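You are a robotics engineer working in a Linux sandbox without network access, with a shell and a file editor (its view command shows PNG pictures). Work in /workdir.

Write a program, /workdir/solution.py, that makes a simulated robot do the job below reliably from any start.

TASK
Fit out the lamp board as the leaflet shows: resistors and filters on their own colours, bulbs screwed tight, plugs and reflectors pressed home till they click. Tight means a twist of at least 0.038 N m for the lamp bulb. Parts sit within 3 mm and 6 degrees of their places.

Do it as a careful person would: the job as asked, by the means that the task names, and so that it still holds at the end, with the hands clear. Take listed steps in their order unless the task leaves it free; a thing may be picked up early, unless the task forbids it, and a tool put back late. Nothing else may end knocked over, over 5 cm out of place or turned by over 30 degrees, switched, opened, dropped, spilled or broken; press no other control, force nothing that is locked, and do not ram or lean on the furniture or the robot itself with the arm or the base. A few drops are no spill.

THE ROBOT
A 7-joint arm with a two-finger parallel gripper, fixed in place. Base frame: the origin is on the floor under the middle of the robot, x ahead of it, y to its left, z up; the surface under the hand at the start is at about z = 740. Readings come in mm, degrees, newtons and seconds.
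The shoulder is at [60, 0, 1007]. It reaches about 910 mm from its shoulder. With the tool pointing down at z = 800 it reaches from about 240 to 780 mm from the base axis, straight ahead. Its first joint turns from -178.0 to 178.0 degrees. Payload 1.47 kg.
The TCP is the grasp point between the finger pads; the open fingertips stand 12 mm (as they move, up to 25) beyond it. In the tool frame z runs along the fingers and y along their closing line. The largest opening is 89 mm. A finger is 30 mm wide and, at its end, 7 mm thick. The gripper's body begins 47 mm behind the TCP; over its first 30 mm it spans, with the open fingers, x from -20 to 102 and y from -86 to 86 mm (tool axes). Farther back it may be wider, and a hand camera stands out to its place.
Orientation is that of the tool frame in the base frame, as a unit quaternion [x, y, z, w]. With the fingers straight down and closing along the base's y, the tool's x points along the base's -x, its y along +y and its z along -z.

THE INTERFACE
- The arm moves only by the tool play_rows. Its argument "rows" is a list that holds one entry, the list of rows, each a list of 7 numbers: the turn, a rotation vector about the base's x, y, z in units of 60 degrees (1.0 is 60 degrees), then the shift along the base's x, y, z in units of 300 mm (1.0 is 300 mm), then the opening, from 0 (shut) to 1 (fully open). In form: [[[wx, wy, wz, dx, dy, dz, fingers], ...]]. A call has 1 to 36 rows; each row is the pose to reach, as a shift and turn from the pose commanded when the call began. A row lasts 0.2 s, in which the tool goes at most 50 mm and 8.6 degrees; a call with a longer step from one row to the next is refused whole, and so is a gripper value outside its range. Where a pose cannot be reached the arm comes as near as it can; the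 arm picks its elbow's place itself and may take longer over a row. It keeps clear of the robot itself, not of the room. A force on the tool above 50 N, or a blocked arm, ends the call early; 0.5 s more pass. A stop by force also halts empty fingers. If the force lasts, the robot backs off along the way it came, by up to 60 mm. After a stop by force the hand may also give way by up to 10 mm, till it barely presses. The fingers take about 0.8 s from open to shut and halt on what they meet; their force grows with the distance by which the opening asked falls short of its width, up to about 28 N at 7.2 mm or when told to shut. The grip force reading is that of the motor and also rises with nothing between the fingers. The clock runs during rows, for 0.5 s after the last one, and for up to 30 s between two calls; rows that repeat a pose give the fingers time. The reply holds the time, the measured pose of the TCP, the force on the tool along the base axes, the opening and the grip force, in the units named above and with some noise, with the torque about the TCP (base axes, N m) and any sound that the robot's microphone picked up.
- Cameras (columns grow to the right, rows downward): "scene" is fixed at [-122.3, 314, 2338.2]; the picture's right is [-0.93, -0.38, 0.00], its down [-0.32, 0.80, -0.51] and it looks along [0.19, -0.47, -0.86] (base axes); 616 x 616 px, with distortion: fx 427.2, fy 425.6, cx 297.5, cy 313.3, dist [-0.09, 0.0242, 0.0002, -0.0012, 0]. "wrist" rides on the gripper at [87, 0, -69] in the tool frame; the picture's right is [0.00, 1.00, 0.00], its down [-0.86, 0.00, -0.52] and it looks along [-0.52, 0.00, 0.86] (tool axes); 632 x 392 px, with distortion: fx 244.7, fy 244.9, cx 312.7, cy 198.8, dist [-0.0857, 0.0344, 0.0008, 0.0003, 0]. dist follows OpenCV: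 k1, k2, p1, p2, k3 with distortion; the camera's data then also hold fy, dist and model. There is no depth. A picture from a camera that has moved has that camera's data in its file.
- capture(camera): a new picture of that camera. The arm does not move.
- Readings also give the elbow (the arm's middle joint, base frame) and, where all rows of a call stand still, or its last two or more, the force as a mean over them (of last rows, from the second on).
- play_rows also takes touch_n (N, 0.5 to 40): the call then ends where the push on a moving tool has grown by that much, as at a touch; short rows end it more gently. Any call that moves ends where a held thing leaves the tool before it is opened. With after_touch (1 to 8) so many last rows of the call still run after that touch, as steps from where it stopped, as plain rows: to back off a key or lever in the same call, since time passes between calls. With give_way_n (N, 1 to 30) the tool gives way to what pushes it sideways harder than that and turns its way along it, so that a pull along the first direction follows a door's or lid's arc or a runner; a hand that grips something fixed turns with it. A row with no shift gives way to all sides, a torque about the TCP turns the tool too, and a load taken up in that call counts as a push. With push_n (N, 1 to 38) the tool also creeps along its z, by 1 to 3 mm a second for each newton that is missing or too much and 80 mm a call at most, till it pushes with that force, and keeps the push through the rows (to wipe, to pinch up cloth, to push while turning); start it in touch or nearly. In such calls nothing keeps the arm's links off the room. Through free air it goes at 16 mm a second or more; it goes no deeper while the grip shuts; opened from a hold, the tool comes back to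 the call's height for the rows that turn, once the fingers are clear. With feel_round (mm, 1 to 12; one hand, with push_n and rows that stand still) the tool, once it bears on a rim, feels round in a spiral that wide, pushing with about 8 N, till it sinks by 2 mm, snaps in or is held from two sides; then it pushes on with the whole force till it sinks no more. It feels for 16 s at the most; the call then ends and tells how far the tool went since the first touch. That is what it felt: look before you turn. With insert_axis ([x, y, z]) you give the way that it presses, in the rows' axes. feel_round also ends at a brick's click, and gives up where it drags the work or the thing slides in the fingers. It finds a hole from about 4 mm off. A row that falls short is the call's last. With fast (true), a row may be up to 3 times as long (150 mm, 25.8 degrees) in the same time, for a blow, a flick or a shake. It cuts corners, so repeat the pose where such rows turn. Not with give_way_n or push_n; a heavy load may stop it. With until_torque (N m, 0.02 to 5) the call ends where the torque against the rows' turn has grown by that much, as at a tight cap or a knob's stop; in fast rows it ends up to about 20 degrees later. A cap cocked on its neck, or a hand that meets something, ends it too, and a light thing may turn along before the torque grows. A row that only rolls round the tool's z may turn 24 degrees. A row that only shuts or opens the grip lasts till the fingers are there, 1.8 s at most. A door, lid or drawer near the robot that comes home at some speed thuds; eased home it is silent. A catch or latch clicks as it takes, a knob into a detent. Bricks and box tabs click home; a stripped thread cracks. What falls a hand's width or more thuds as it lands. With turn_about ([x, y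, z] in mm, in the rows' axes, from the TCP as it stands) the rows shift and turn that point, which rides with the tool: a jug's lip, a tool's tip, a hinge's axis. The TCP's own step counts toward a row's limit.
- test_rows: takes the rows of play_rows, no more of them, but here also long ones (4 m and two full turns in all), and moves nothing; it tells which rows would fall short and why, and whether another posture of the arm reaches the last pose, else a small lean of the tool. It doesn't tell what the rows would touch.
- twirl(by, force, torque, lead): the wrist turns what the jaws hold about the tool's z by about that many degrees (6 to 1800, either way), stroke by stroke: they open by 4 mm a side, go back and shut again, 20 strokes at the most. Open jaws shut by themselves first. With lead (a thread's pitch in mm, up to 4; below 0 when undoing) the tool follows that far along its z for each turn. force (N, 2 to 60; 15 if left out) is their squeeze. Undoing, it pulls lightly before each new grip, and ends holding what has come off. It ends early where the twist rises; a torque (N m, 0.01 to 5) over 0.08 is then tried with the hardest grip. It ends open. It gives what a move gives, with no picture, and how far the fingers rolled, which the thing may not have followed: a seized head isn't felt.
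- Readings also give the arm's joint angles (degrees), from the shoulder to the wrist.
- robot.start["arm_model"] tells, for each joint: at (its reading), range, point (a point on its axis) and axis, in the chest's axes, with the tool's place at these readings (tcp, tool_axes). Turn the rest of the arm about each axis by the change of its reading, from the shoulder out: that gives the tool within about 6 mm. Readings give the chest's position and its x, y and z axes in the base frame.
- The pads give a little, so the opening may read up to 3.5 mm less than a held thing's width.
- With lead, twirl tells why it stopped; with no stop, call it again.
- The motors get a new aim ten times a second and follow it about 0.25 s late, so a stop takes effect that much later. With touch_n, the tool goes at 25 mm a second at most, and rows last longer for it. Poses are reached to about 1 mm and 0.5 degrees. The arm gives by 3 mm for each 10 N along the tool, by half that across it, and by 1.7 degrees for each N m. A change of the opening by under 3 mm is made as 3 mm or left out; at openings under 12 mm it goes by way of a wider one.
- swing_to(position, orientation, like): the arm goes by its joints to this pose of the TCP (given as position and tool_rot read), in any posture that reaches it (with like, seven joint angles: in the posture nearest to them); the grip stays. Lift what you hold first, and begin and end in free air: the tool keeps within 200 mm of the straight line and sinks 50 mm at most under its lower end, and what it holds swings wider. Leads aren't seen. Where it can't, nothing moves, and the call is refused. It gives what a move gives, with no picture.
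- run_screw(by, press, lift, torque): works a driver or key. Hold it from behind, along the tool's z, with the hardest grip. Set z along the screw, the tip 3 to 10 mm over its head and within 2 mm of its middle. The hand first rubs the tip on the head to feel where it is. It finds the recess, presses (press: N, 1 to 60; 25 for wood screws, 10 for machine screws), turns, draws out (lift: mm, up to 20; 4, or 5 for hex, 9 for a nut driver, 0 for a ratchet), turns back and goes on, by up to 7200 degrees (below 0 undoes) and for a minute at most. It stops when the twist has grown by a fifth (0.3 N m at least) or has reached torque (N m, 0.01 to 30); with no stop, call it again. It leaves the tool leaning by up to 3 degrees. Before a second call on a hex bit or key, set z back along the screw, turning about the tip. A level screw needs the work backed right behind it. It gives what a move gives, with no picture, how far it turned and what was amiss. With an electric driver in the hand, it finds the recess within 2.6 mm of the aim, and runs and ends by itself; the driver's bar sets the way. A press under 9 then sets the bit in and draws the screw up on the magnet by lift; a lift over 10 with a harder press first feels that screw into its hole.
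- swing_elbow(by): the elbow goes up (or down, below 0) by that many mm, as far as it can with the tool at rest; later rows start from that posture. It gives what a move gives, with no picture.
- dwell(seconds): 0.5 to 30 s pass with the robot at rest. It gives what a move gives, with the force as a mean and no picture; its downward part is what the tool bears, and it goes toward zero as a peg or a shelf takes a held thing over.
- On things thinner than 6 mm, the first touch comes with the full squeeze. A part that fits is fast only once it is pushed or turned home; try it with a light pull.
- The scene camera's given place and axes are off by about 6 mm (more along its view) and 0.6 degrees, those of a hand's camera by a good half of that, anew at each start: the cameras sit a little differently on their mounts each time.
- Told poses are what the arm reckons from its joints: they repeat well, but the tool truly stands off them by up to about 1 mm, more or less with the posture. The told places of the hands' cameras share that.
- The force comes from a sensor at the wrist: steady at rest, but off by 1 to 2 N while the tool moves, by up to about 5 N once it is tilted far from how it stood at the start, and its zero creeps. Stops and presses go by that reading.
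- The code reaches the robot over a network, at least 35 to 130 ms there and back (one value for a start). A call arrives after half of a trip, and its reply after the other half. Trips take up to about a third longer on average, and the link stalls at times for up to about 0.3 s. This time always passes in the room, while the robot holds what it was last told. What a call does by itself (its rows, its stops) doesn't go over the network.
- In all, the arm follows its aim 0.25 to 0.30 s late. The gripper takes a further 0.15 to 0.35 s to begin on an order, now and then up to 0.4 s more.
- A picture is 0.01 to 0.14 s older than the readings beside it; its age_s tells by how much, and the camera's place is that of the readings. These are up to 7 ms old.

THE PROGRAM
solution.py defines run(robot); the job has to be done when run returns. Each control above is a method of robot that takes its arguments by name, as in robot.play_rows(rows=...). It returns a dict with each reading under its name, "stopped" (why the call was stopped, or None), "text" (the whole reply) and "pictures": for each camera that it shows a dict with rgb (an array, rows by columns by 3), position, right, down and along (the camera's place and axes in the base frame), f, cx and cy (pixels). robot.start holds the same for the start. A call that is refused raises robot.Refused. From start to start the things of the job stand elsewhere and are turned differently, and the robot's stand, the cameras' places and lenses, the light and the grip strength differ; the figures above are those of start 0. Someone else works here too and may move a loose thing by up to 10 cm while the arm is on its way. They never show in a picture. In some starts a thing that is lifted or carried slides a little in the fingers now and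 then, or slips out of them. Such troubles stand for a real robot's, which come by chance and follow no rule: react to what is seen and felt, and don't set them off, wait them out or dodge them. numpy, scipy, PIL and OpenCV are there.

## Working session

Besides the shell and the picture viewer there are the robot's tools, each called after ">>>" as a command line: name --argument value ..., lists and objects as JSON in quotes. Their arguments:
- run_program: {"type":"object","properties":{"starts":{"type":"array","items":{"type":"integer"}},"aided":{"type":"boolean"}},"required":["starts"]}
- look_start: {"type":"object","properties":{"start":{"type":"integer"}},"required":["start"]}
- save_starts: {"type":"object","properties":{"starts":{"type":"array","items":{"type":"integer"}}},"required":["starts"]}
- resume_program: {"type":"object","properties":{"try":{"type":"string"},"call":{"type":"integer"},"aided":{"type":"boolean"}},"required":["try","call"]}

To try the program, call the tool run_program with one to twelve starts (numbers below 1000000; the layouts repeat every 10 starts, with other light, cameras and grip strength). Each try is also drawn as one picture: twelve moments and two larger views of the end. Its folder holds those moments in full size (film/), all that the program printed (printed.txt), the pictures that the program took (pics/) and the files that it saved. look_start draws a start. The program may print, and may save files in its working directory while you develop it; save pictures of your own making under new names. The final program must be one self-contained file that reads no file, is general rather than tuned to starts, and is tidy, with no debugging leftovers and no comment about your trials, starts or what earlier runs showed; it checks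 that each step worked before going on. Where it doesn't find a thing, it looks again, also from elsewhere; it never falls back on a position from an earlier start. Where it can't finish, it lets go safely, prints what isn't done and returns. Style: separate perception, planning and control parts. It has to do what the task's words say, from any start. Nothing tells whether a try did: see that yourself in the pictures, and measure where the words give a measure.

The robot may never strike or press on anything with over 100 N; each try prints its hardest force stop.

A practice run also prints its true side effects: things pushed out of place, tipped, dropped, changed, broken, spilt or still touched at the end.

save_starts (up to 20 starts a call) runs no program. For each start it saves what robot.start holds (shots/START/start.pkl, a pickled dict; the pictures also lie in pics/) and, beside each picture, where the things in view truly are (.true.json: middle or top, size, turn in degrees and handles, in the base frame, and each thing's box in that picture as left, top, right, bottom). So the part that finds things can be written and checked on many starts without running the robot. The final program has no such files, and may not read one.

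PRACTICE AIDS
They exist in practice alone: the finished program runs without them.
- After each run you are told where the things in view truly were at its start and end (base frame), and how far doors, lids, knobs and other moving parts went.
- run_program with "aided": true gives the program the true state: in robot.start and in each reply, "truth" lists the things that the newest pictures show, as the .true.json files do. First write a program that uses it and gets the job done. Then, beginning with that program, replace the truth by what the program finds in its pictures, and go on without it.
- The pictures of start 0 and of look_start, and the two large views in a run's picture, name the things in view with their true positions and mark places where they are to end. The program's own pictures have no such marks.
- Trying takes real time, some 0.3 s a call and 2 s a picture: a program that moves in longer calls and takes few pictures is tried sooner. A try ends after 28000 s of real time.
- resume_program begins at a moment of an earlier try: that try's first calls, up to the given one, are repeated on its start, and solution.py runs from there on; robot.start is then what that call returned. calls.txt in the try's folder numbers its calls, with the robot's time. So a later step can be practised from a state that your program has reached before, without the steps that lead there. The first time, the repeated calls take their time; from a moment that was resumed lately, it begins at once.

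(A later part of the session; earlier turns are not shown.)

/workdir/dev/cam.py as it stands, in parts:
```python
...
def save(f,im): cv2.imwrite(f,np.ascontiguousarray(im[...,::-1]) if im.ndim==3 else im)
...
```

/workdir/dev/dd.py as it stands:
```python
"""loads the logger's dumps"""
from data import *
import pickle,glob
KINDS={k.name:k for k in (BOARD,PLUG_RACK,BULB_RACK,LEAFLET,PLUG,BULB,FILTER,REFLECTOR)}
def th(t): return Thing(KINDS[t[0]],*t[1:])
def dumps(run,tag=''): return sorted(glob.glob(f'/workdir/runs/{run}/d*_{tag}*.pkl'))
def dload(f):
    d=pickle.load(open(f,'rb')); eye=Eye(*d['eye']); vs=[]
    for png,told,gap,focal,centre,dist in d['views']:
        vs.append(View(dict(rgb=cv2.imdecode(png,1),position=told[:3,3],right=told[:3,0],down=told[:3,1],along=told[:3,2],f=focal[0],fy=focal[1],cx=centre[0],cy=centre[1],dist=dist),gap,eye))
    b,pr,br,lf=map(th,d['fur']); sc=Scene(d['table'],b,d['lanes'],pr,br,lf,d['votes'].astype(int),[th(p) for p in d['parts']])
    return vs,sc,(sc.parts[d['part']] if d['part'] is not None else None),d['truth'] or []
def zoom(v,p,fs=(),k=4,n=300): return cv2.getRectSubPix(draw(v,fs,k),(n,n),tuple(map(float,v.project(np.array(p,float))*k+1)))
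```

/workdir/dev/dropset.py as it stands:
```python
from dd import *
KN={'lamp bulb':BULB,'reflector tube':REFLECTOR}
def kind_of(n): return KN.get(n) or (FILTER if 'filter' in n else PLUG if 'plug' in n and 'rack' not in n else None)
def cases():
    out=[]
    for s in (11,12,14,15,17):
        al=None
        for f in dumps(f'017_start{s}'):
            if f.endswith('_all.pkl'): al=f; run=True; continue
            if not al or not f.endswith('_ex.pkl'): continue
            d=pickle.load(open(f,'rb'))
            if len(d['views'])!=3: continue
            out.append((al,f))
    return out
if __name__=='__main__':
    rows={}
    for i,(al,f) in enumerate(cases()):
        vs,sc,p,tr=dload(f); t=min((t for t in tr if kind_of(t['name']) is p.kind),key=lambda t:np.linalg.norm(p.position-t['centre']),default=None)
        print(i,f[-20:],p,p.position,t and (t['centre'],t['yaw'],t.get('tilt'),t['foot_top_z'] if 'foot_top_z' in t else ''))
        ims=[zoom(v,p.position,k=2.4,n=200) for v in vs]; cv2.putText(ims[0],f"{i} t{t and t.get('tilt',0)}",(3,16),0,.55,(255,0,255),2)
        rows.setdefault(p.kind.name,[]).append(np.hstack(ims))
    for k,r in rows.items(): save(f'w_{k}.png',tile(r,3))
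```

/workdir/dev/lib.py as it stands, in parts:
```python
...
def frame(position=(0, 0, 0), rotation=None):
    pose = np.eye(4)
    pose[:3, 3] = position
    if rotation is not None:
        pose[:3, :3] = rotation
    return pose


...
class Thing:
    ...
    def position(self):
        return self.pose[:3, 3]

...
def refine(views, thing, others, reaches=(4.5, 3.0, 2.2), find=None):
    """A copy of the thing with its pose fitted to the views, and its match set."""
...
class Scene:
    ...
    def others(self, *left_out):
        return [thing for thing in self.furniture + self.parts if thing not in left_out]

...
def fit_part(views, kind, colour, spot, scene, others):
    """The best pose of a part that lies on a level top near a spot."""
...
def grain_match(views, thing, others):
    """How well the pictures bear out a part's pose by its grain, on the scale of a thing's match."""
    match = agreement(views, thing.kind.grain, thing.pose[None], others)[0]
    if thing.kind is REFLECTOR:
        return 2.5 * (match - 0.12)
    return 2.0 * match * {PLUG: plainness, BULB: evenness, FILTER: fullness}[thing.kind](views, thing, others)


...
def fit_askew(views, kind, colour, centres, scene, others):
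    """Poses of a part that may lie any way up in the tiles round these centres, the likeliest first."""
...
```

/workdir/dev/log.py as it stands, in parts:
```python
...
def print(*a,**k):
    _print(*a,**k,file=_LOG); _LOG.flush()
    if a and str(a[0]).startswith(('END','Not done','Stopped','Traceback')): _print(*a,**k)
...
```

```bash
cd /workdir; for d in runs/018_* runs/016_* runs/015_*; do echo $d $(grep -oE '\(J3 [^)]*\)' $d/log.txt | tr -d '()J' | sed 's/^3 //; s/ d/:/' | tr '\n' ' '); done; grep -nE '\[(7[0-9][0-9]|8[0-9][0-9]|9[0-9][0-9]|1[012][0-9][0-9])s' runs/018_start9/log.txt | cut -c1-200
```

```text
runs/018_start0 -55>-46:0.1 65>38:0.6 -58>-46:0.3
runs/018_start13 -86>-45:0.7 -53>-30:0.3 -52>-31:0.1 -99>-108:0.2 -70>-45:1.1
runs/018_start16 -53>-22:0.4 56>34:0.4 53>53:0.0 -54>-37:0.1
runs/018_start9 -56>-51:0.1 -61>-31:0.5 -95>-56:0.4 -100>-128:0.5 -128>-128:0.1 -96>-137:0.8 -136>-136:0.2 -136>-143:0.4 -112>-141:0.6 -106>-106:0.4 -90>-92:0.3 -91>-91:0.4 -90>-90:0.9 -90>-91:0.5 -64>-126:0.8 -90>-92:1.0 -91>-95:0.1 -92>-92:0.0 -76>-108:0.6 -91>-147:1.0 -124>-132:0.1 -92>-93:0.2 -104>-104:0.1 -108>-108:0.3 -113>-136:0.3 -106>-133:0.6 -107>-107:0.5 -110>-116:0.1 -109>-109:0.4 -110>-110:0.4 -119>-136:0.1 -106>-138:0.5 -108>-108:0.2 -111>-118:0.5 -88>-90:0.3 -99>-134:0.6 -89>-90:0.3 -90>-92:0.1 -91>-91:0.1 -66>-77:0.3 -78>-99:0.6 -127>-132:0.4 -92>-92:0.5 -101>-101:0.4 -106>-112:0.5 -91>-91:0.5 -90>-92:0.5 -91>-91:0.0 -88>-100:0.6 51>29:0.4 57>20:0.5 -56>-50:0.2 -56>-26:0.2 57>41:1.0 56>36:0.8 -58>-44:0.2 58>45:0.1 59>31:0.3 -56>-50:0.4 -70>-70:0.2 -81>-73:0.2 -80>-80:0.5 -67>-32:1.3 -51>-19:0.5
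runs/016_start0 -30>-30:0.0 -24>-24:0.1 -41>-14:0.1 19>19:0.1 16>16:0.0 22>22:0.0 33>33:0.4 -25>-25:0.0 -31>-31:0.0 -18>-18:0.0 -42>-20:0.6 -25>-6:0.2 -24>-16:0.2 -33>-33:0.1 -18>-18:0.0 -26>-5:0.8 -22>-10:1.1 -17>-17:0.1 -18>-18:0.1 26>13:0.8 -22>-9:1.2 19>19:0.0 26>16:0.6 -39>-39:0.2 -43>-14:0.7 -39>-39:0.2 -43>-3:0.6 16>16:0.1 26>26:0.2 38>20:0.4 -19>-19:0.2 -18>-2:0.5 16>16:0.2 20>20:0.1 -39>-39:0.2 -42>-4:0.2 26>26:0.1 37>22:0.6 -19>-19:0.2 -19>1:2.5 18>18:0.2 22>22:0.1 17>17:0.2 35>6:0.2 -20>-20:0.1 -25>-25:0.0 -17>-17:0.0 24>24:0.0 20>20:0.1 -22>-22:0.4 -20>-20:0.0 -23>-23:0.3 -45>-24:0.6 32>28:0.2 28>19:1.0 22>22:0.0 -42>-18:0.7 27>18:1.2 -19>-19:0.1 -22>-22:0.2 -29>-23:0.2 22>10:1.3 -28>-3:0.6 -23>-23:0.1 17>17:0.1 -20>-8:0.5 -20>-20:0.1 -36>-36:0.4 -33>-33:0.0 -22>-22:0.1 -30>-30:0.0 -34>-7:0.4 -20>-20:0.4 -30>-30:0.1 -29>-29:0.5 -21>-21:0.1 -29>-29:0.0 -24>-8:0.5 -22>-22:0.1 -16>-16:0.0 -16>-16:0.0 -26>-26:0.2 -32>-25:0.8 -15>-15:0.0 -16>-16:0.1 -16>-16:0.1 -39>-39:0.2 -42>-8:0.2 21>21:0.1 34>8:0.9 -29>-20:0.3 -16>-16:0.0 -39>-39:0.1 -43>-8:0.4 21>21:0.1 34>6:0.9 -32>-22:0.4 -16>-16:0.2 -18>-6:0.2 16>16:0.1 -25>-24:0.1 -40>-40:0.3 -42>-9:0.3 -39>-39:0.2 -43>-4:0.2 26>26:0.1 37>20:1.2 -19>-19:0.2 -19>-19:0.1 -39>-39:0.1 -42>-3:0.1 15>15:0.1 26>26:0.2 37>20:1.2 -18>-18:0.2 -18>-3:0.4 19>19:0.2 -22>-22:0.2
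runs/016_start3 -20>-20:0.2 -38>-26:0.1 24>24:0.0 24>7:0.9 -29>-15:0.6 19>19:0.0 -21>-21:0.0 -23>-14:0.7 20>20:0.0 34>34:0.0 46>36:0.3 39>8:0.1 -24>-4:0.3 16>16:0.0 -23>-23:0.0 -16>-16:1.1 -42>-33:0.4 -88>-39:0.7 -31>-15:0.3 -24>-24:0.0 -16>-16:0.2 27>18:1.1 21>21:0.7 -16>-16:0.2 -24>-11:1.4 22>4:0.7 -27>-7:0.6 24>13:0.4 16>16:0.1 -16>-16:0.0 -22>-10:0.3 -31>-17:0.4 -22>-2:0.4 29>21:0.1 -17>-17:0.0 27>18:1.4 19>19:0.5 25>25:0.0 21>21:0.2 -19>-19:0.4 -21>-9:0.3 -16>-16:0.4 38>34:0.2 29>29:0.0 29>20:0.8 -24>-24:0.1 -16>-16:0.3 -38>-38:0.0 -44>-23:0.2 -43>-12:0.4 33>28:0.6 18>4:0.3 -17>-17:0.0 -30>-30:0.2 -19>-19:0.0 -17>-17:0.2 -35>-35:0.0 -43>-30:0.6 -21>-21:0.0 -25>-25:0.2 -36>-36:0.0 -21>-21:0.0 -36>-36:0.2 -23>-23:0.1 -33>-21:0.4 -19>-19:0.0 -17>-17:0.3 -47>-24:0.4 16>16:0.3 17>17:0.2 -18>-18:0.1 -22>-22:0.0 -17>-17:0.3 -17>-17:0.0 -24>-24:0.0 -18>-18:0.2 -19>-19:0.0 -25>-25:0.1 -19>-19:0.4 -20>-20:0.1 -26>-26:0.0 -20>-20:0.3 -21>-21:0.0 -26>-26:0.0 -20>-20:0.3 -21>-21:0.0 -27>-27:0.0 -20>-20:0.4 -21>-21:0.0 -27>-27:0.1 -21>-21:0.1 -22>-22:0.0 -28>-28:0.0 -21>-21:0.2 -22>-22:0.0 -28>-28:0.1 -21>-21:0.3 -22>-22:0.0 -28>-28:0.0 -22>-22:0.2 -22>-22:0.0 -28>-28:0.0 -21>-21:0.3 -22>-22:0.0 -28>-28:0.0 -21>-21:0.4 -22>-22:0.0 -28>-28:0.0 -21>-21:0.3 -22>-22:0.0 -28>-28:0.0 -21>-21:0.4 -22>-22:0.1 -28>-28:0.1 -21>-21:0.2 -22>-22:0.0 -28>-28:0.0 -21>-21:0.3 -22>-22:0.0 -28>-28:0.0 -22>-22:0.7 -22>-22:0.0 -28>-28:0.0 -21>-21:0.2 -22>-22:0.0 -28>-28:0.1 -21>-21:0.3 -22>-22:0.1 -28>-28:0.0 -22>-22:0.2 -22>-22:0.0 -28>-28:0.0 -21>-21:0.3 -22>-22:0.0 -28>-28:0.0 -22>-22:0.2 -22>-22:0.0 -28>-28:0.1 -22>-22:0.0 -22>-22:0.1 -28>-28:0.0 -22>-21:0.1 -22>-22:0.0 22>22:0.3 -16>-16:0.0 -21>-21:0.0 -16>-16:0.3 -16>-16:0.0 -23>-23:0.0 -18>-18:0.2 -19>-19:0.0 -25>-25:0.0 -20>-20:0.2 -20>-20:0.0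 -26>-26:0.0 -20>-20:0.3 -20>-20:0.0 -27>-27:0.0 -20>-20:0.1 -21>-21:0.0 -27>-27:0.0 -21>-21:0.3 -22>-22:0.1 -28>-28:0.0 -21>-21:0.2 -22>-22:0.0 -28>-28:0.0 -21>-21:0.2 -22>-22:0.0 -28>-28:0.0 -21>-21:0.2 -22>-22:0.1 -28>-28:0.1 -22>-22:0.3 -22>-22:0.0 -28>-28:0.0 -22>-22:0.2 -22>-22:0.0 -28>-28:0.0 -22>-22:0.3 -22>-22:0.0 -28>-28:0.1 -22>-22:0.3 -22>-22:0.1 -28>-28:0.1 -22>-22:0.3 -22>-22:0.1 -28>-28:0.0 -21>-21:0.3 -22>-22:0.0 -28>-28:0.0 -21>-21:0.2 -22>-22:0.0 -28>-28:0.1 -21>-21:0.3 -22>-22:0.1 -27>-27:0.0 -21>-21:0.3 -22>-22:0.1 -28>-28:0.0 -21>-21:0.3 -22>-22:0.0 -28>-28:0.1 -21>-21:0.4 -22>-22:0.0 -28>-28:0.0 -22>-22:0.2 -22>-22:0.1 -28>-28:0.0 -22>-22:0.2 -22>-22:0.1 -28>-28:0.0 -21>-21:0.2 -22>-22:0.0 -28>-28:0.0 -21>-21:0.2 -22>-22:0.0 -28>-28:0.0 -21>-21:0.4 -22>-22:0.0 -28>-28:0.0 -21>-21:0.4 -22>-22:0.0 -28>-28:0.0 -22>-22:0.3 -22>-22:0.0 21>21:0.6 -17>-17:0.1 -21>-21:0.0 -16>-16:0.3 -17>-17:0.1 -24>-24:0.0 -18>-18:0.5 -18>-18:0.1 -25>-25:0.0 -19>-19:0.4 -20>-20:0.0 -26>-26:0.1 -20>-20:0.3 -20>-20:0.0 -26>-26:0.0 -20>-20:0.3 -21>-21:0.1 -27>-27:0.0 -21>-21:0.3 -21>-21:0.0 -27>-27:0.0 -21>-21:0.1 -21>-21:0.1 -28>-28:0.0 -21>-21:0.3 -22>-22:0.0 -28>-28:0.0 -21>-21:0.3 -22>-22:0.0 -28>-28:0.0 -21>-21:0.3 -22>-22:0.0 -28>-28:0.0 -22>-22:0.3 -22>-22:0.0 -28>-28:0.0 -21>-21:0.1 -22>-22:0.0 -28>-28:0.0 -21>-21:0.6 -22>-22:0.0 -28>-28:0.0 -21>-21:0.3 -22>-22:0.0 -28>-28:0.0 -21>-21:0.3 -22>-22:0.0 -28>-28:0.1 -21>-21:0.2 -22>-22:0.1 -28>-28:0.1 -22>-22:0.3 -22>-22:0.0 -28>-28:0.0 -22>-22:0.3 -22>-22:0.0 -28>-28:0.0 -22>-22:0.3 -22>-22:0.0 -28>-28:0.0 -21>-21:0.4 -22>-22:0.0 -28>-28:0.0 -21>-21:0.4 -22>-22:0.1 -28>-28:0.0 -22>-22:0.5 -22>-22:0.0 -28>-28:0.0 -21>-21:0.3 -22>-22:0.0 -28>-28:0.0 -22>-22:0.3 -22>-22:0.0 -29>-29:0.0 -22>-22:0.2 -22>-22:0.0 -28>-28:0.1 -21>-21:0.4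 -22>-22:0.0 -28>-28:0.0 -21>-21:0.2 -22>-22:0.0
runs/016_start4 -16>-16:0.2 -36>-29:0.5 -16>-16:0.1 -28>-28:0.2 -17>-17:0.0 15>15:0.0 23>23:0.1 22>6:0.3 16>16:0.0 -27>-27:0.0 -17>-17:0.3 -18>-18:0.1 -23>-23:0.1 25>12:0.4 -23>-10:0.5 -39>-25:1.3 -18>-18:0.1 -20>-20:0.0 -17>-17:0.0 -19>-19:0.1 24>10:0.4 -16>-16:0.0 -22>-22:0.0 -17>-17:0.0 23>23:0.0 26>16:0.5 -15>-15:0.0 -20>-20:0.0 22>22:0.0 31>21:0.1 -32>-22:0.1 30>22:0.7 -24>-4:0.5 27>16:0.1 -20>-0:1.0 20>20:0.1 18>18:0.0 -15>-15:0.3 17>17:0.0 17>17:0.2 -18>-18:0.0 25>18:0.1 31>31:0.0 27>27:0.1 28>28:0.0 19>2:1.2 18>18:0.0 31>23:0.1 35>26:0.5 24>24:0.1 29>19:2.1 54>25:1.3 -22>-6:0.5 34>5:0.3 17>17:0.0 26>26:0.2 -29>-9:0.4 17>17:0.1 32>3:0.2 -18>-18:0.0 -16>-16:0.0 -32>-23:0.7 18>18:0.5 30>30:0.0 25>25:0.0 50>42:0.6 62>54:0.2 30>30:0.1 38>17:0.2 38>28:0.2 30>21:0.1 -30>-21:0.1 20>9:1.7 -26>-26:0.2 16>16:0.0 21>21:0.1 55>20:1.0 15>15:0.1 -16>-16:0.1
runs/016_start6 -21>-21:0.1 -37>-22:0.1 16>16:0.0 -21>-8:0.9 -18>-17:0.3 23>23:0.3 23>10:0.2 16>16:0.0 -18>-18:0.0 -30>-20:0.1 19>19:0.3 27>13:0.6 -21>-21:0.0 21>21:0.0 31>21:0.1 -32>-22:0.5 -32>-23:0.2 28>21:0.1 29>21:0.3 26>15:0.2 23>6:0.6 -26>-13:0.1 22>11:0.1 21>21:0.3 24>10:0.4 20>20:0.2 -33>-24:0.1 -34>-28:0.1 23>6:0.4 17>17:0.2 -18>-18:0.0 20>20:0.1 30>20:0.1 -24>-24:0.1 -30>-22:0.2 -31>-21:0.5 24>24:0.0 31>21:0.4 -21>-7:0.4 26>14:0.2 16>16:0.2 30>21:0.4 31>20:0.3 -16>-16:0.1 -26>-26:0.2 -30>-23:0.2 -32>-21:0.5 16>16:0.2 29>20:1.0 30>20:0.4 -15>-15:0.1 -36>-30:0.0 -40>-15:0.9 17>17:0.0 18>18:0.1 32>24:0.1 34>28:0.3 18>18:0.0 20>20:0.2 33>25:0.7 35>24:0.5 25>13:0.2 24>24:0.3 25>14:0.2 24>2:0.5 -31>-22:0.2 -23>-23:0.1 -16>-16:0.1 -40>-18:0.5 -27>-11:0.7 21>21:0.0 33>25:0.3 36>29:0.5 29>21:0.2 30>19:0.5 24>13:0.4 23>23:0.1 -21>-21:0.1 -28>-19:0.3 -28>-20:0.3 -20>-20:0.4 -26>-12:0.1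 -22>-22:1.1 -31>-22:0.1 -18>-18:0.1 -28>-19:0.1 17>17:0.1 36>7:0.4 -27>-11:0.2 32>20:1.0 -17>-17:0.0 -17>-17:0.3 -23>-23:0.0 -29>-19:0.8 26>26:0.5 -32>-17:0.1 -21>-21:0.0 -22>-22:0.3 -33>-24:0.1 -29>-19:0.9 -24>-15:0.5 -19>-2:1.2 24>24:0.0 21>21:0.1 20>20:0.2 24>4:0.6 -20>-20:0.2 -17>-17:0.4 -29>-29:0.0 -35>-12:0.3 24>11:0.1 17>17:0.0 19>18:0.1 27>10:0.5 -21>-12:0.3 25>19:0.6 -16>-16:0.0 17>17:0.2 23>14:0.1 32>32:0.2 -19>-19:0.0 -27>-14:4.4 30>12:0.4 -26>-26:0.1 -17>-17:0.0 -20>-20:0.2 -31>-31:0.1
runs/016_start7 -22>-22:0.1 -41>-7:0.5 30>17:0.5 24>24:0.5 26>26:0.0 35>15:0.9 16>16:0.0 -18>-18:0.1 19>19:0.9 -21>-9:0.3 25>25:0.0 31>31:0.3 28>28:0.0 25>25:0.1 35>35:0.0 75>75:0.0 59>31:0.5 66>58:0.3 88>89:0.5 53>7:0.9 -18>-18:0.0 -18>-18:0.1 -18>-18:0.0 23>3:0.2 -25>-8:0.3 28>18:1.1 -16>-16:0.0 17>17:0.1 22>22:0.0 -18>-18:0.0 -15>-15:0.2 24>24:0.3 -16>-16:0.5 -28>-5:0.5 24>2:0.2 17>17:0.1 18>18:0.6 -20>-20:0.0 -25>-25:0.0 -38>-38:0.2 -18>-18:0.1 -23>-23:0.1 -46>-24:1.2 -24>-24:0.0 -21>-7:0.3 25>17:0.3 25>7:0.3 -30>-18:0.6 -18>-18:0.6 17>17:0.2 -35>-14:0.4 29>17:0.4 -31>-25:0.5 31>22:0.2 -19>-19:0.5 16>16:0.0 22>6:0.8 -27>-19:0.2 -20>-8:0.4 22>22:0.1 -16>-16:0.0 36>15:0.3 -24>-15:0.3 16>16:0.0 18>18:0.0 -23>-23:0.0 -29>-21:0.2 -21>-21:0.2 -29>-19:0.2 18>18:0.0 25>25:0.0 -22>-3:0.2 26>16:0.3 -16>-16:0.0 -23>-23:0.3 -48>-15:0.9 36>14:0.6 -24>-16:0.6 22>22:0.0 26>16:0.1 15>15:0.2
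runs/016_start8 24>24:0.4 18>18:0.0 23>23:0.1 33>16:0.9 -23>-3:0.4 17>17:0.0 26>2:0.1 -18>-18:0.0 -20>-20:0.1 24>9:0.2 -22>-14:0.1 -82>-44:0.2 -24>-6:2.3 18>18:0.2 26>14:0.4 16>16:0.3 -15>-15:0.0 34>11:0.6 26>26:0.0 30>22:0.3 -15>-15:0.0 26>9:0.7 -34>-3:1.4 -24>-24:0.1 -19>-19:0.0 -19>-2:1.3 20>20:0.4 -17>-17:0.2 -42>-27:0.3 23>7:0.2 24>24:0.0 32>23:0.3 17>17:0.4 -20>-20:0.0 -24>-24:0.3 -53>-26:0.8 24>7:0.2 24>18:0.2 -17>-17:0.7 -20>-20:0.2 23>7:0.2 22>8:0.1 -22>-22:0.0 -18>-18:0.0 -21>-21:0.6 -40>-32:0.2 -15>-15:0.0 -16>-16:0.0 -18>-18:0.1 -18>-18:0.0 -27>-18:0.5 -25>-25:0.1 -35>-35:0.0 -44>-36:0.3 -40>-30:0.2 -47>-14:0.4 18>18:0.0 26>26:0.0 19>19:0.1 31>31:0.0 20>20:0.0 30>29:0.1
runs/016_start9 -24>-24:0.1 -18>-18:0.2 -36>-36:0.2 -26>-26:0.1 -21>-21:0.4 -29>-29:0.0 -45>-31:1.1 22>4:0.4 -19>-19:0.3 22>22:0.3 19>19:0.0 15>15:0.1 28>28:0.0 -35>-35:0.0 -25>-25:0.4 -18>-18:0.2 -17>-17:0.0 -26>-26:0.1 -17>-17:0.0
runs/015_start1
runs/015_start2
runs/015_start5
18:(J3 -95>-56 d0.4) (J3 -100>-128 d0.5) (J3 -128>-128 d0.1)   twirl 720.0 False  twirl 359.0 True(J3 -96>-137 d0.8)   top0.0   DONE bulb of the green lamp [707s #247]
19:(J3 -136>-136 d0.2) (J3 -136>-143 d0.4) (J3 -112>-141 d0.6) (J3 -106>-106 d0.4) ex [742s #262] white bulb [766. 343. 748.] t90 m0.56 true[-3.7  1.7 -0.2] t90  
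20:(J3 -90>-92 d0.3) (J3 -91>-91 d0.4) (J3 -90>-90 d0.9) (J3 -90>-91 d0.5) (J3 -64>-126 d0.8) (J3 -90>-92 d1.0) ex [822s #285] white reflector [707. 334. 785.] t0 m0.57 true[-1.5  1.3 -0.2] t0  
21:  pick c0.9 w44 L-10>-10 p6/6 to[385. 180. 768.] (J3 -91>-95 d0.1)   TROUBLE [858s #296] the fingers shut beside the white reflector
22:(J3 -92>-92 d0.0) (J3 -76>-108 d0.6) (J3 -91>-147 d1.0) (J3 -124>-132 d0.1) ex [897s #313] white bulb [764. 343. 748.] t90 m0.58 true[-2.   1.3 -0.2] t90  
23:(J3 -92>-93 d0.2) (J3 -104>-104 d0.1) ex [913s #319] white bulb [764. 342. 748.] t90 m0.48 true[-1.9  2.6 -0.2] t90  
24:  TROUBLE [913s #319] the white bulb cannot be reached
25:(J3 -108>-108 d0.3) (J3 -113>-136 d0.3) (J3 -106>-133 d0.6) (J3 -107>-107 d0.5) ex [953s #334] white bulb [764. 342. 748.] t90 m0.48 true[-2.1  1.4 -0.2] t90  
26:(J3 -110>-116 d0.1) (J3 -109>-109 d0.4) ex [971s #341] white bulb [764. 342. 748.] t90 m0.50 true[-1.9  2.  -0.2] t90  
27:  TROUBLE [971s #341] the white bulb cannot be reached
28:(J3 -110>-110 d0.4) (J3 -119>-136 d0.1) (J3 -106>-138 d0.5) (J3 -108>-108 d0.2) ex [1010s #356] white bulb [765. 342. 748.] t90 m0.53 true[ 6.3  3.9 -0.2] t90  
29:(J3 -111>-118 d0.5) (J3 -88>-90 d0.3) ex [1028s #363] white bulb [764. 342. 748.] t90 m0.52 true[-2.1  1.4 -0.2] t90  
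30:(J3 -99>-134 d0.6) (J3 -89>-90 d0.3) ex [1061s #371] white reflector [707. 334. 785.] t0 m0.65 true[-1.6  0.9 -0.2] t0  
31:  pick c0.9 w44 L-10>-10 p6/6 to[385. 180. 768.] (J3 -90>-92 d0.1)   TROUBLE [1090s #381] the fingers shut beside the white reflector
32:(J3 -91>-91 d0.1) (J3 -66>-77 d0.3) (J3 -78>-99 d0.6) (J3 -127>-132 d0.4) ex [1132s #398] white bulb [766. 344. 748.] t90 m0.58 true[-3.6  0.6 -0.2] t90  
33:(J3 -92>-92 d0.5) (J3 -101>-101 d0.4) ex [1148s #404] white bulb [765. 343. 748.] t90 m0.47 true[-2.9  0.6 -0.2] t90  
34:(J3 -106>-112 d0.5) (J3 -91>-91 d0.5) ex [1179s #412] white reflector [707. 334. 785.] t0 m0.64 true[-1.7  1.  -0.2] t0  
36:(J3 -91>-91 d0.0) (J3 -88>-100 d0.6) ex [1251s #437] white bulb [764. 344. 748.] t90 m0.54 true[-1.8  0.3 -0.2] t90  
37:ex [1270s #442] white reflector [706. 262. 785.] t0 m0.68 true[-1.3  0.7 -0.2] t0  
grep: runs/015_start2/log.txt: No such file or directory
grep: runs/015_start5/log.txt: No such file or directory
```

```bash
cd /workdir/dev; export OMP_NUM_THREADS=1 OPENBLAS_NUM_THREADS=1; cat > h1.py <<'E'
from dropset import *
ims=[]
for f in dumps('018_start9','ex'):
    n=int(f.split('/')[-1][1:5])
    if n not in (537,542,588,591,704,709,736,741,807,812,1049,1158,285,1008) and not (530<n<545 or 700<n<712): continue
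    vs,sc,p,tr=dload(f)
    if p is None or p.kind is not REFLECTOR: continue
    t=min((t for t in tr if kind_of(t['name']) is p.kind),key=lambda t:np.linalg.norm(p.position-t['centre']))
    o=sc.others(p); lv=fit_part(vs,p.kind,p.colour,p.position,sc,o); ak=fit_askew(vs,p.kind,p.colour,p.position[None],sc,o)[0]
    T=p.at(frame(t['centre']))
    print(n,len(vs),'level',lv.position-t['centre'],f'{lv.match:.2f} g{grain_match(vs,lv,o):.2f}','askew',ak.position-t['centre'],f't{ak.tilt:.0f} {ak.match:.2f}',f'true g{grain_match(vs,T,o):.2f} m{refine(vs,T,o).match:.2f}')
    ims+=[zoom(v,p.position,k=2.4,n=200) for v in vs[:2]]
save('a.png',tile(ims,6))
E
python h1.py
```

```text
285 4 level [ 1.71 -1.41  0.2 ] 0.59 g0.52 askew [ 1.59 -1.08 -0.41] t0 0.57 true g0.46 m0.58
542 2 level [ 1.29 -0.19  0.2 ] 0.26 g0.30 askew [-2.58  1.9   2.31] t5 0.51 true g0.40 m0.26
591 2 level [ 0.91 -0.39  0.2 ] 0.47 g0.40 askew [1.19 0.94 4.39] t4 0.59 true g0.44 m0.48
709 4 level [ 1.63 -0.47  0.2 ] 0.53 g0.43 askew [-2.01  0.22  1.37] t3 0.57 true g0.48 m0.43
741 4 level [ 0.76 -0.13  0.2 ] 0.39 g0.39 askew [1.   3.26 0.95] t2 0.52 true g0.42 m0.34
812 2 level [ 2.32 -0.67  0.2 ] 0.20 g0.41 askew [ 1.97 -0.15  1.89] t4 0.61 true g0.50 m0.21
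1008 2 level [ 1.21 -1.16  0.2 ] 0.83 g0.70 askew [ 4.46 -3.56  5.55] t14 0.66 true g0.64 m0.84
1049 2 level [ 2.73 -0.64  0.2 ] 0.24 g0.30 askew [2.32 0.57 2.54] t3 0.53 true g0.37 m0.23
1158 2 level [2.33 0.17 0.2 ] 0.14 g0.41 askew [1.81 0.54 1.71] t4 0.54 true g0.41 m0.14
```

View /workdir/dev/a.png

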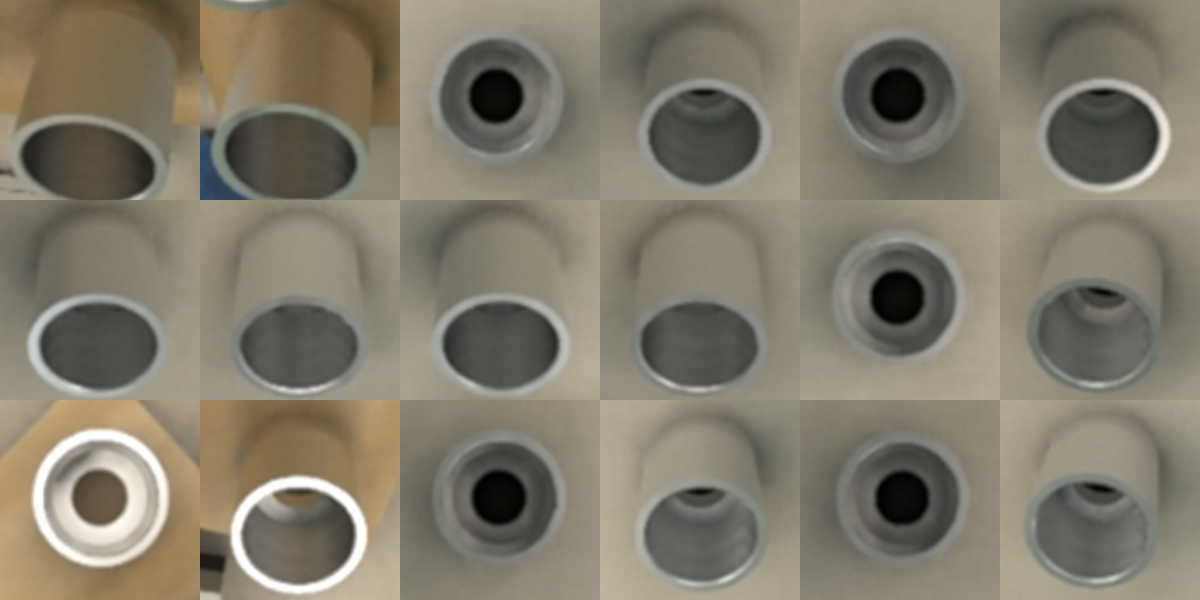

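```bash
cd /workdir; sed -E 's/\(J3 [^)]*\) ?//g; s/array//g' runs/018_start0/log.txt | awk '/\[9[0-9][0-9]s/{f=1} /\[11[0-9][0-9]s/{f=0} /\[15[0-9][0-9]s/{f=1} /\[19[0-9][0-9]s/{f=0} f' | cut -c1-170; echo; sed -E 's/\(J3 [^)]*\) ?//g; s/array//g' runs/018_start16/log.txt | awk '/\[4[0-9][0-9]s/{f=1} /\[5[0-9][0-9]s/{f=0} /\[13[0-9][0-9]s/{f=1} /\[14[0-9][0-9]s/{f=0} f' | cut -c1-170;  echo; sed -E 's/\(J3 [^)]*\) ?//g; s/array//g' runs/018_start13/log.txt | awk '/\[10[0-9][0-9]s/{f=1} /\[12[0-9][0-9]s/{f=0}  f' | cut -c1-170
```

```text
  top1.4   snap@15N   DONE reflector of the red lamp [911s #334]
ex [925s #340] white reflector [704. 162. 785.] t0 m0.75 true[ 0.6  0.6 -0.2] t0  
  pick c0.1 w44 L0>0 p6/6 to[563. -40. 800.]   MOVED white reflector   TROUBLE [933s #343] the white reflector has moved
ex [986s #365] white reflector [704. 162. 785.] t0 m0.75 true[ -8.4 -57.4  -0.2] t0 GONE 
ex [1002s #371] white reflector [695. 105. 785.] t0 m0.71 true[ 1.2 -0.2 -0.2] t0  
  pick c0.1 w44 L0>0 p6/6 to[562. -40. 800.]    STOP play_rows stopped in row 3: the held thing left the tool; the commanded pose is now the measured one [1020s #380] [69
  TROUBLE [1021s #380] stopped in row 3: the held thing left the tool; the commanded pose is now the measured one
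ex [1051s #393] white reflector [695. 103. 785.] t0 m0.80 true[ 0.9 -0.1 -0.2] t0  
ex [1061s #397] white reflector [704. 235. 785.] t0 m0.57 true[ 0.5  0.5 -0.2] t0  
  pick c0.1 w44 L0>0 p6/6 to[563. -40. 800.] gap 43.6
  held true[-0.2  0.1 -0.2] t0 -10.3 p-10.3 
  top0.0   DONE red filter [1556s #631]
ex [1569s #637] blue filter [619. 163. 773.] t0 m0.91 true[ 0.6  0.3 -0.7] t0  
  pick c1.9 w44 L10>10 p6/6 to[637. -29. 831.] gap 44.0

  LETGO blue filter [625.  98. 832.] [1592s #647]

  TROUBLE [1596s #650] the blue filter is not in the fingers
ex [1641s #671] blue filter [637. -30. 780.] t90 m0.91 true[-43.6  64.7 -21.2] t45 GONE 
ex [1654s #677] blue filter [592.  38. 754.] t0 m0.66 true[ 1.1 -0.4  8.3] t45  
  pick c4.3 w44 L0>0 p3/2 to[637. -29. 831.] gap 44.0
  held true[-0.  -0.2  8.1] t45 -7.5 p-7.1 
  TROUBLE [1709s #705] the blue filter does not stand in its place
ex [1735s #717] blue filter [635. -29. 831.] t0 m0.80 true[0.6 1.4 4.3] t13  
ex [1747s #722] blue filter [636. -28. 831.] t0 m0.80 true[0.  0.3 4.3] t13  
  TROUBLE [1764s #730] the blue filter does not stand in its place
ex [1791s #742] blue filter [638. -28. 831.] t0 m0.86 true[-0.  -0.6  1.3] t3  
ex [1804s #747] blue filter [638. -29. 831.] t0 m0.91 true[-0.2  0.3  1.3] t3  
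  top-0.2   DONE blue filter [1839s #768]
ex [1853s #774] green filter [619. 235. 773.] t0 m0.91 true[ 0.8  0.2 -0.7] t0  
  pick c1.7 w44 L0>0 p6/6 to[563. -40. 831.] gap 43.6
  held true[-0.7 -0.1  0.2] t0 -1.9 p-1.9 -1.0 p-1.8 -2.3 p-6.6 

SEARCH [402s #156] 15 [('white bulb', ([772., 179., 748.])), ('white bulb', ([521., 344., 767.]))]
ex [402s #156] white bulb [386. 180. 748.] t90 m0.76 true[129.4 159.3  18.9] t90 GONE 
ex [420s #162] white bulb [521. 343. 767.] t90 m0.78 true[-0.5  1.  -0.1] t90  
  pick c1.3 w16 L0>0 p6/6 to[385. 180. 750.]   TROUBLE [435s #168] the fingers shut beside the white bulb
ex [480s #188] white bulb [521. 343. 767.] t90 m0.78 true[ 49.5 -60.   -0.1] t90 GONE 
ex [494s #193] white bulb [567. 278. 767.] t90 m0.83 true[-1.   0.5 -0.1] t90  
  pick c5.9 w16 L50>-40 p2/6 to[644.  87. 802.] gap 15.6
  held true[-0.4  0.9 -0.6] t0 1.3 -3.8 p-3.8 
  twirl 720.0 False  twirl 339.0 True  top0.2   DONE bulb of the red lamp [666s #246]
ex [692s #257] white bulb [772. 180. 748.] t90 m0.70 true[-1.4  1.4 -0.1] t90  
  pick c3.0 w38 L-10>-10 p6/6 to[385. 180. 750.] gap 38.4

  LETGO white bulb [463. 183. 790.] [722s #269]
  TROUBLE [726s #272] the white bulb is not in the fingers
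ex [776s #296] white bulb [386. 180. 748.] t90 m0.70 true[101.5 -26.1  -0.1] t90 GONE 
ex [792s #302] white bulb [492. 155. 748.] t90 m0.73 true[-0.8  1.2 -0.1] t90  
  pick c4.6 w16 L-20>-20 p3/6 to[385. 180. 750.]   MOVED white bulb   TROUBLE [806s #308] the white bulb has moved
ex [836s #323] white bulb [491. 156. 748.] t90 m0.78 true[-0.1  0.3 -0.1] t90  
ex [848s #328] white bulb [492. 155. 748.] t90 m0.73 true[-1.1  1.2 -0.1] t90  
  pick c7.6 w16 L-20>-20 p3/6 to[385. 180. 750.] gap 15.2
ex [898s #346] white bulb [386. 177. 748.] t90 m0.79 true[-0.3  0.3 -0.1] t90  
  pick c4.1 w16 L40>-50 p6/6 to[647.  12. 802.] gap 15.2
  held true[-1.   1.3  0.4] t1 -0.4 -5.2 p-5.4 
  twirl 720.0 False  twirl 329.0 True  top0.3   DONE bulb of the green lamp [1066s #397]
ex [1090s #408] white reflector [705. 190. 785.] t0 m0.72 true[-0.5  1.3 -0.1] t0  
  pick c0.1 w44 L0>0 p6/6 to[647.  12. 800.] gap 43.6
  held true[-1.2  0.2 -0.5] t0 -10.7 p-10.7 
  top1.6   snap@22N   DONE reflector of the green lamp [1165s #446]
ex [1178s #452] white reflector [706. 262. 785.] t0 m0.78 true[-0.9  1.4 -0.1] t0  
  pick c0.1 w44 L0>0 p6/6 to[644.  87. 800.] gap 43.6
  held true[ 1.1  0.3 -0.3] t0 -2.7 p-10.3 
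  top1.7   snap@12N   DONE reflector of the red lamp [1261s #497]
ex [1274s #503] white reflector [706. 333. 785.] t0 m0.56 true[-1.4  1.7 -0.1] t0  
  pick c0.2 w44 L-10>-10 p6/6 to[650. -63. 800.] gap 43.6
  held true[-1.9  0.3 -1.7] t0 -10.3 p-10.3 
  top1.8   snap@18N    STOP play_rows stopped in row 3: the held thing left the tool; the commanded pose is now the measured one [1346s #542] [650.7, -62.5, 849.7] [10.8,
  DONE reflector of the blue lamp [1349s #543]
ex [1363s #549] red filter [621. 190. 773.] t0 m0.91 true[-0.6  0.9 -0.6] t0  
  pick c1.9 w44 L-10>-10 p6/6 to[644.  87. 831.] gap 43.6

  LETGO red filter [625. 168. 837.] [1382s #559]

  TROUBLE [1387s #562] the red filter is not in the fingers

  board [-0.1 -1. ] SEARCH [1036s #384] 15 [('green filter', ([549., 319., 772.])), ('white reflector', ([674., 167., 781.]))]
ex [1036s #384] white reflector [656.  82. 780.] t90 m0.75 true[  3.7 -74.3  18.5] t0 GONE 
ex [1072s #398] white reflector [674. 167. 781.] t90 m0.74 true[ 0.9  0.8 -0.2] t90  
  pick c4.8 w44 L-10>-10 p3/6 to[385. 180. 764.]   TROUBLE [1093s #406] the fingers met something over the white reflector
ex [1144s #427] white reflector [674. 167. 781.] t91 m0.76 true[1.1 1.3 0.1] t90  
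ex [1181s #442] white reflector [674. 167. 781.] t90 m0.76 true[0.8 1.1 0.2] t90  
  pick c6.8 w44 L-30>60 p3/6 to[385. 180. 768.] gap 43.5
```

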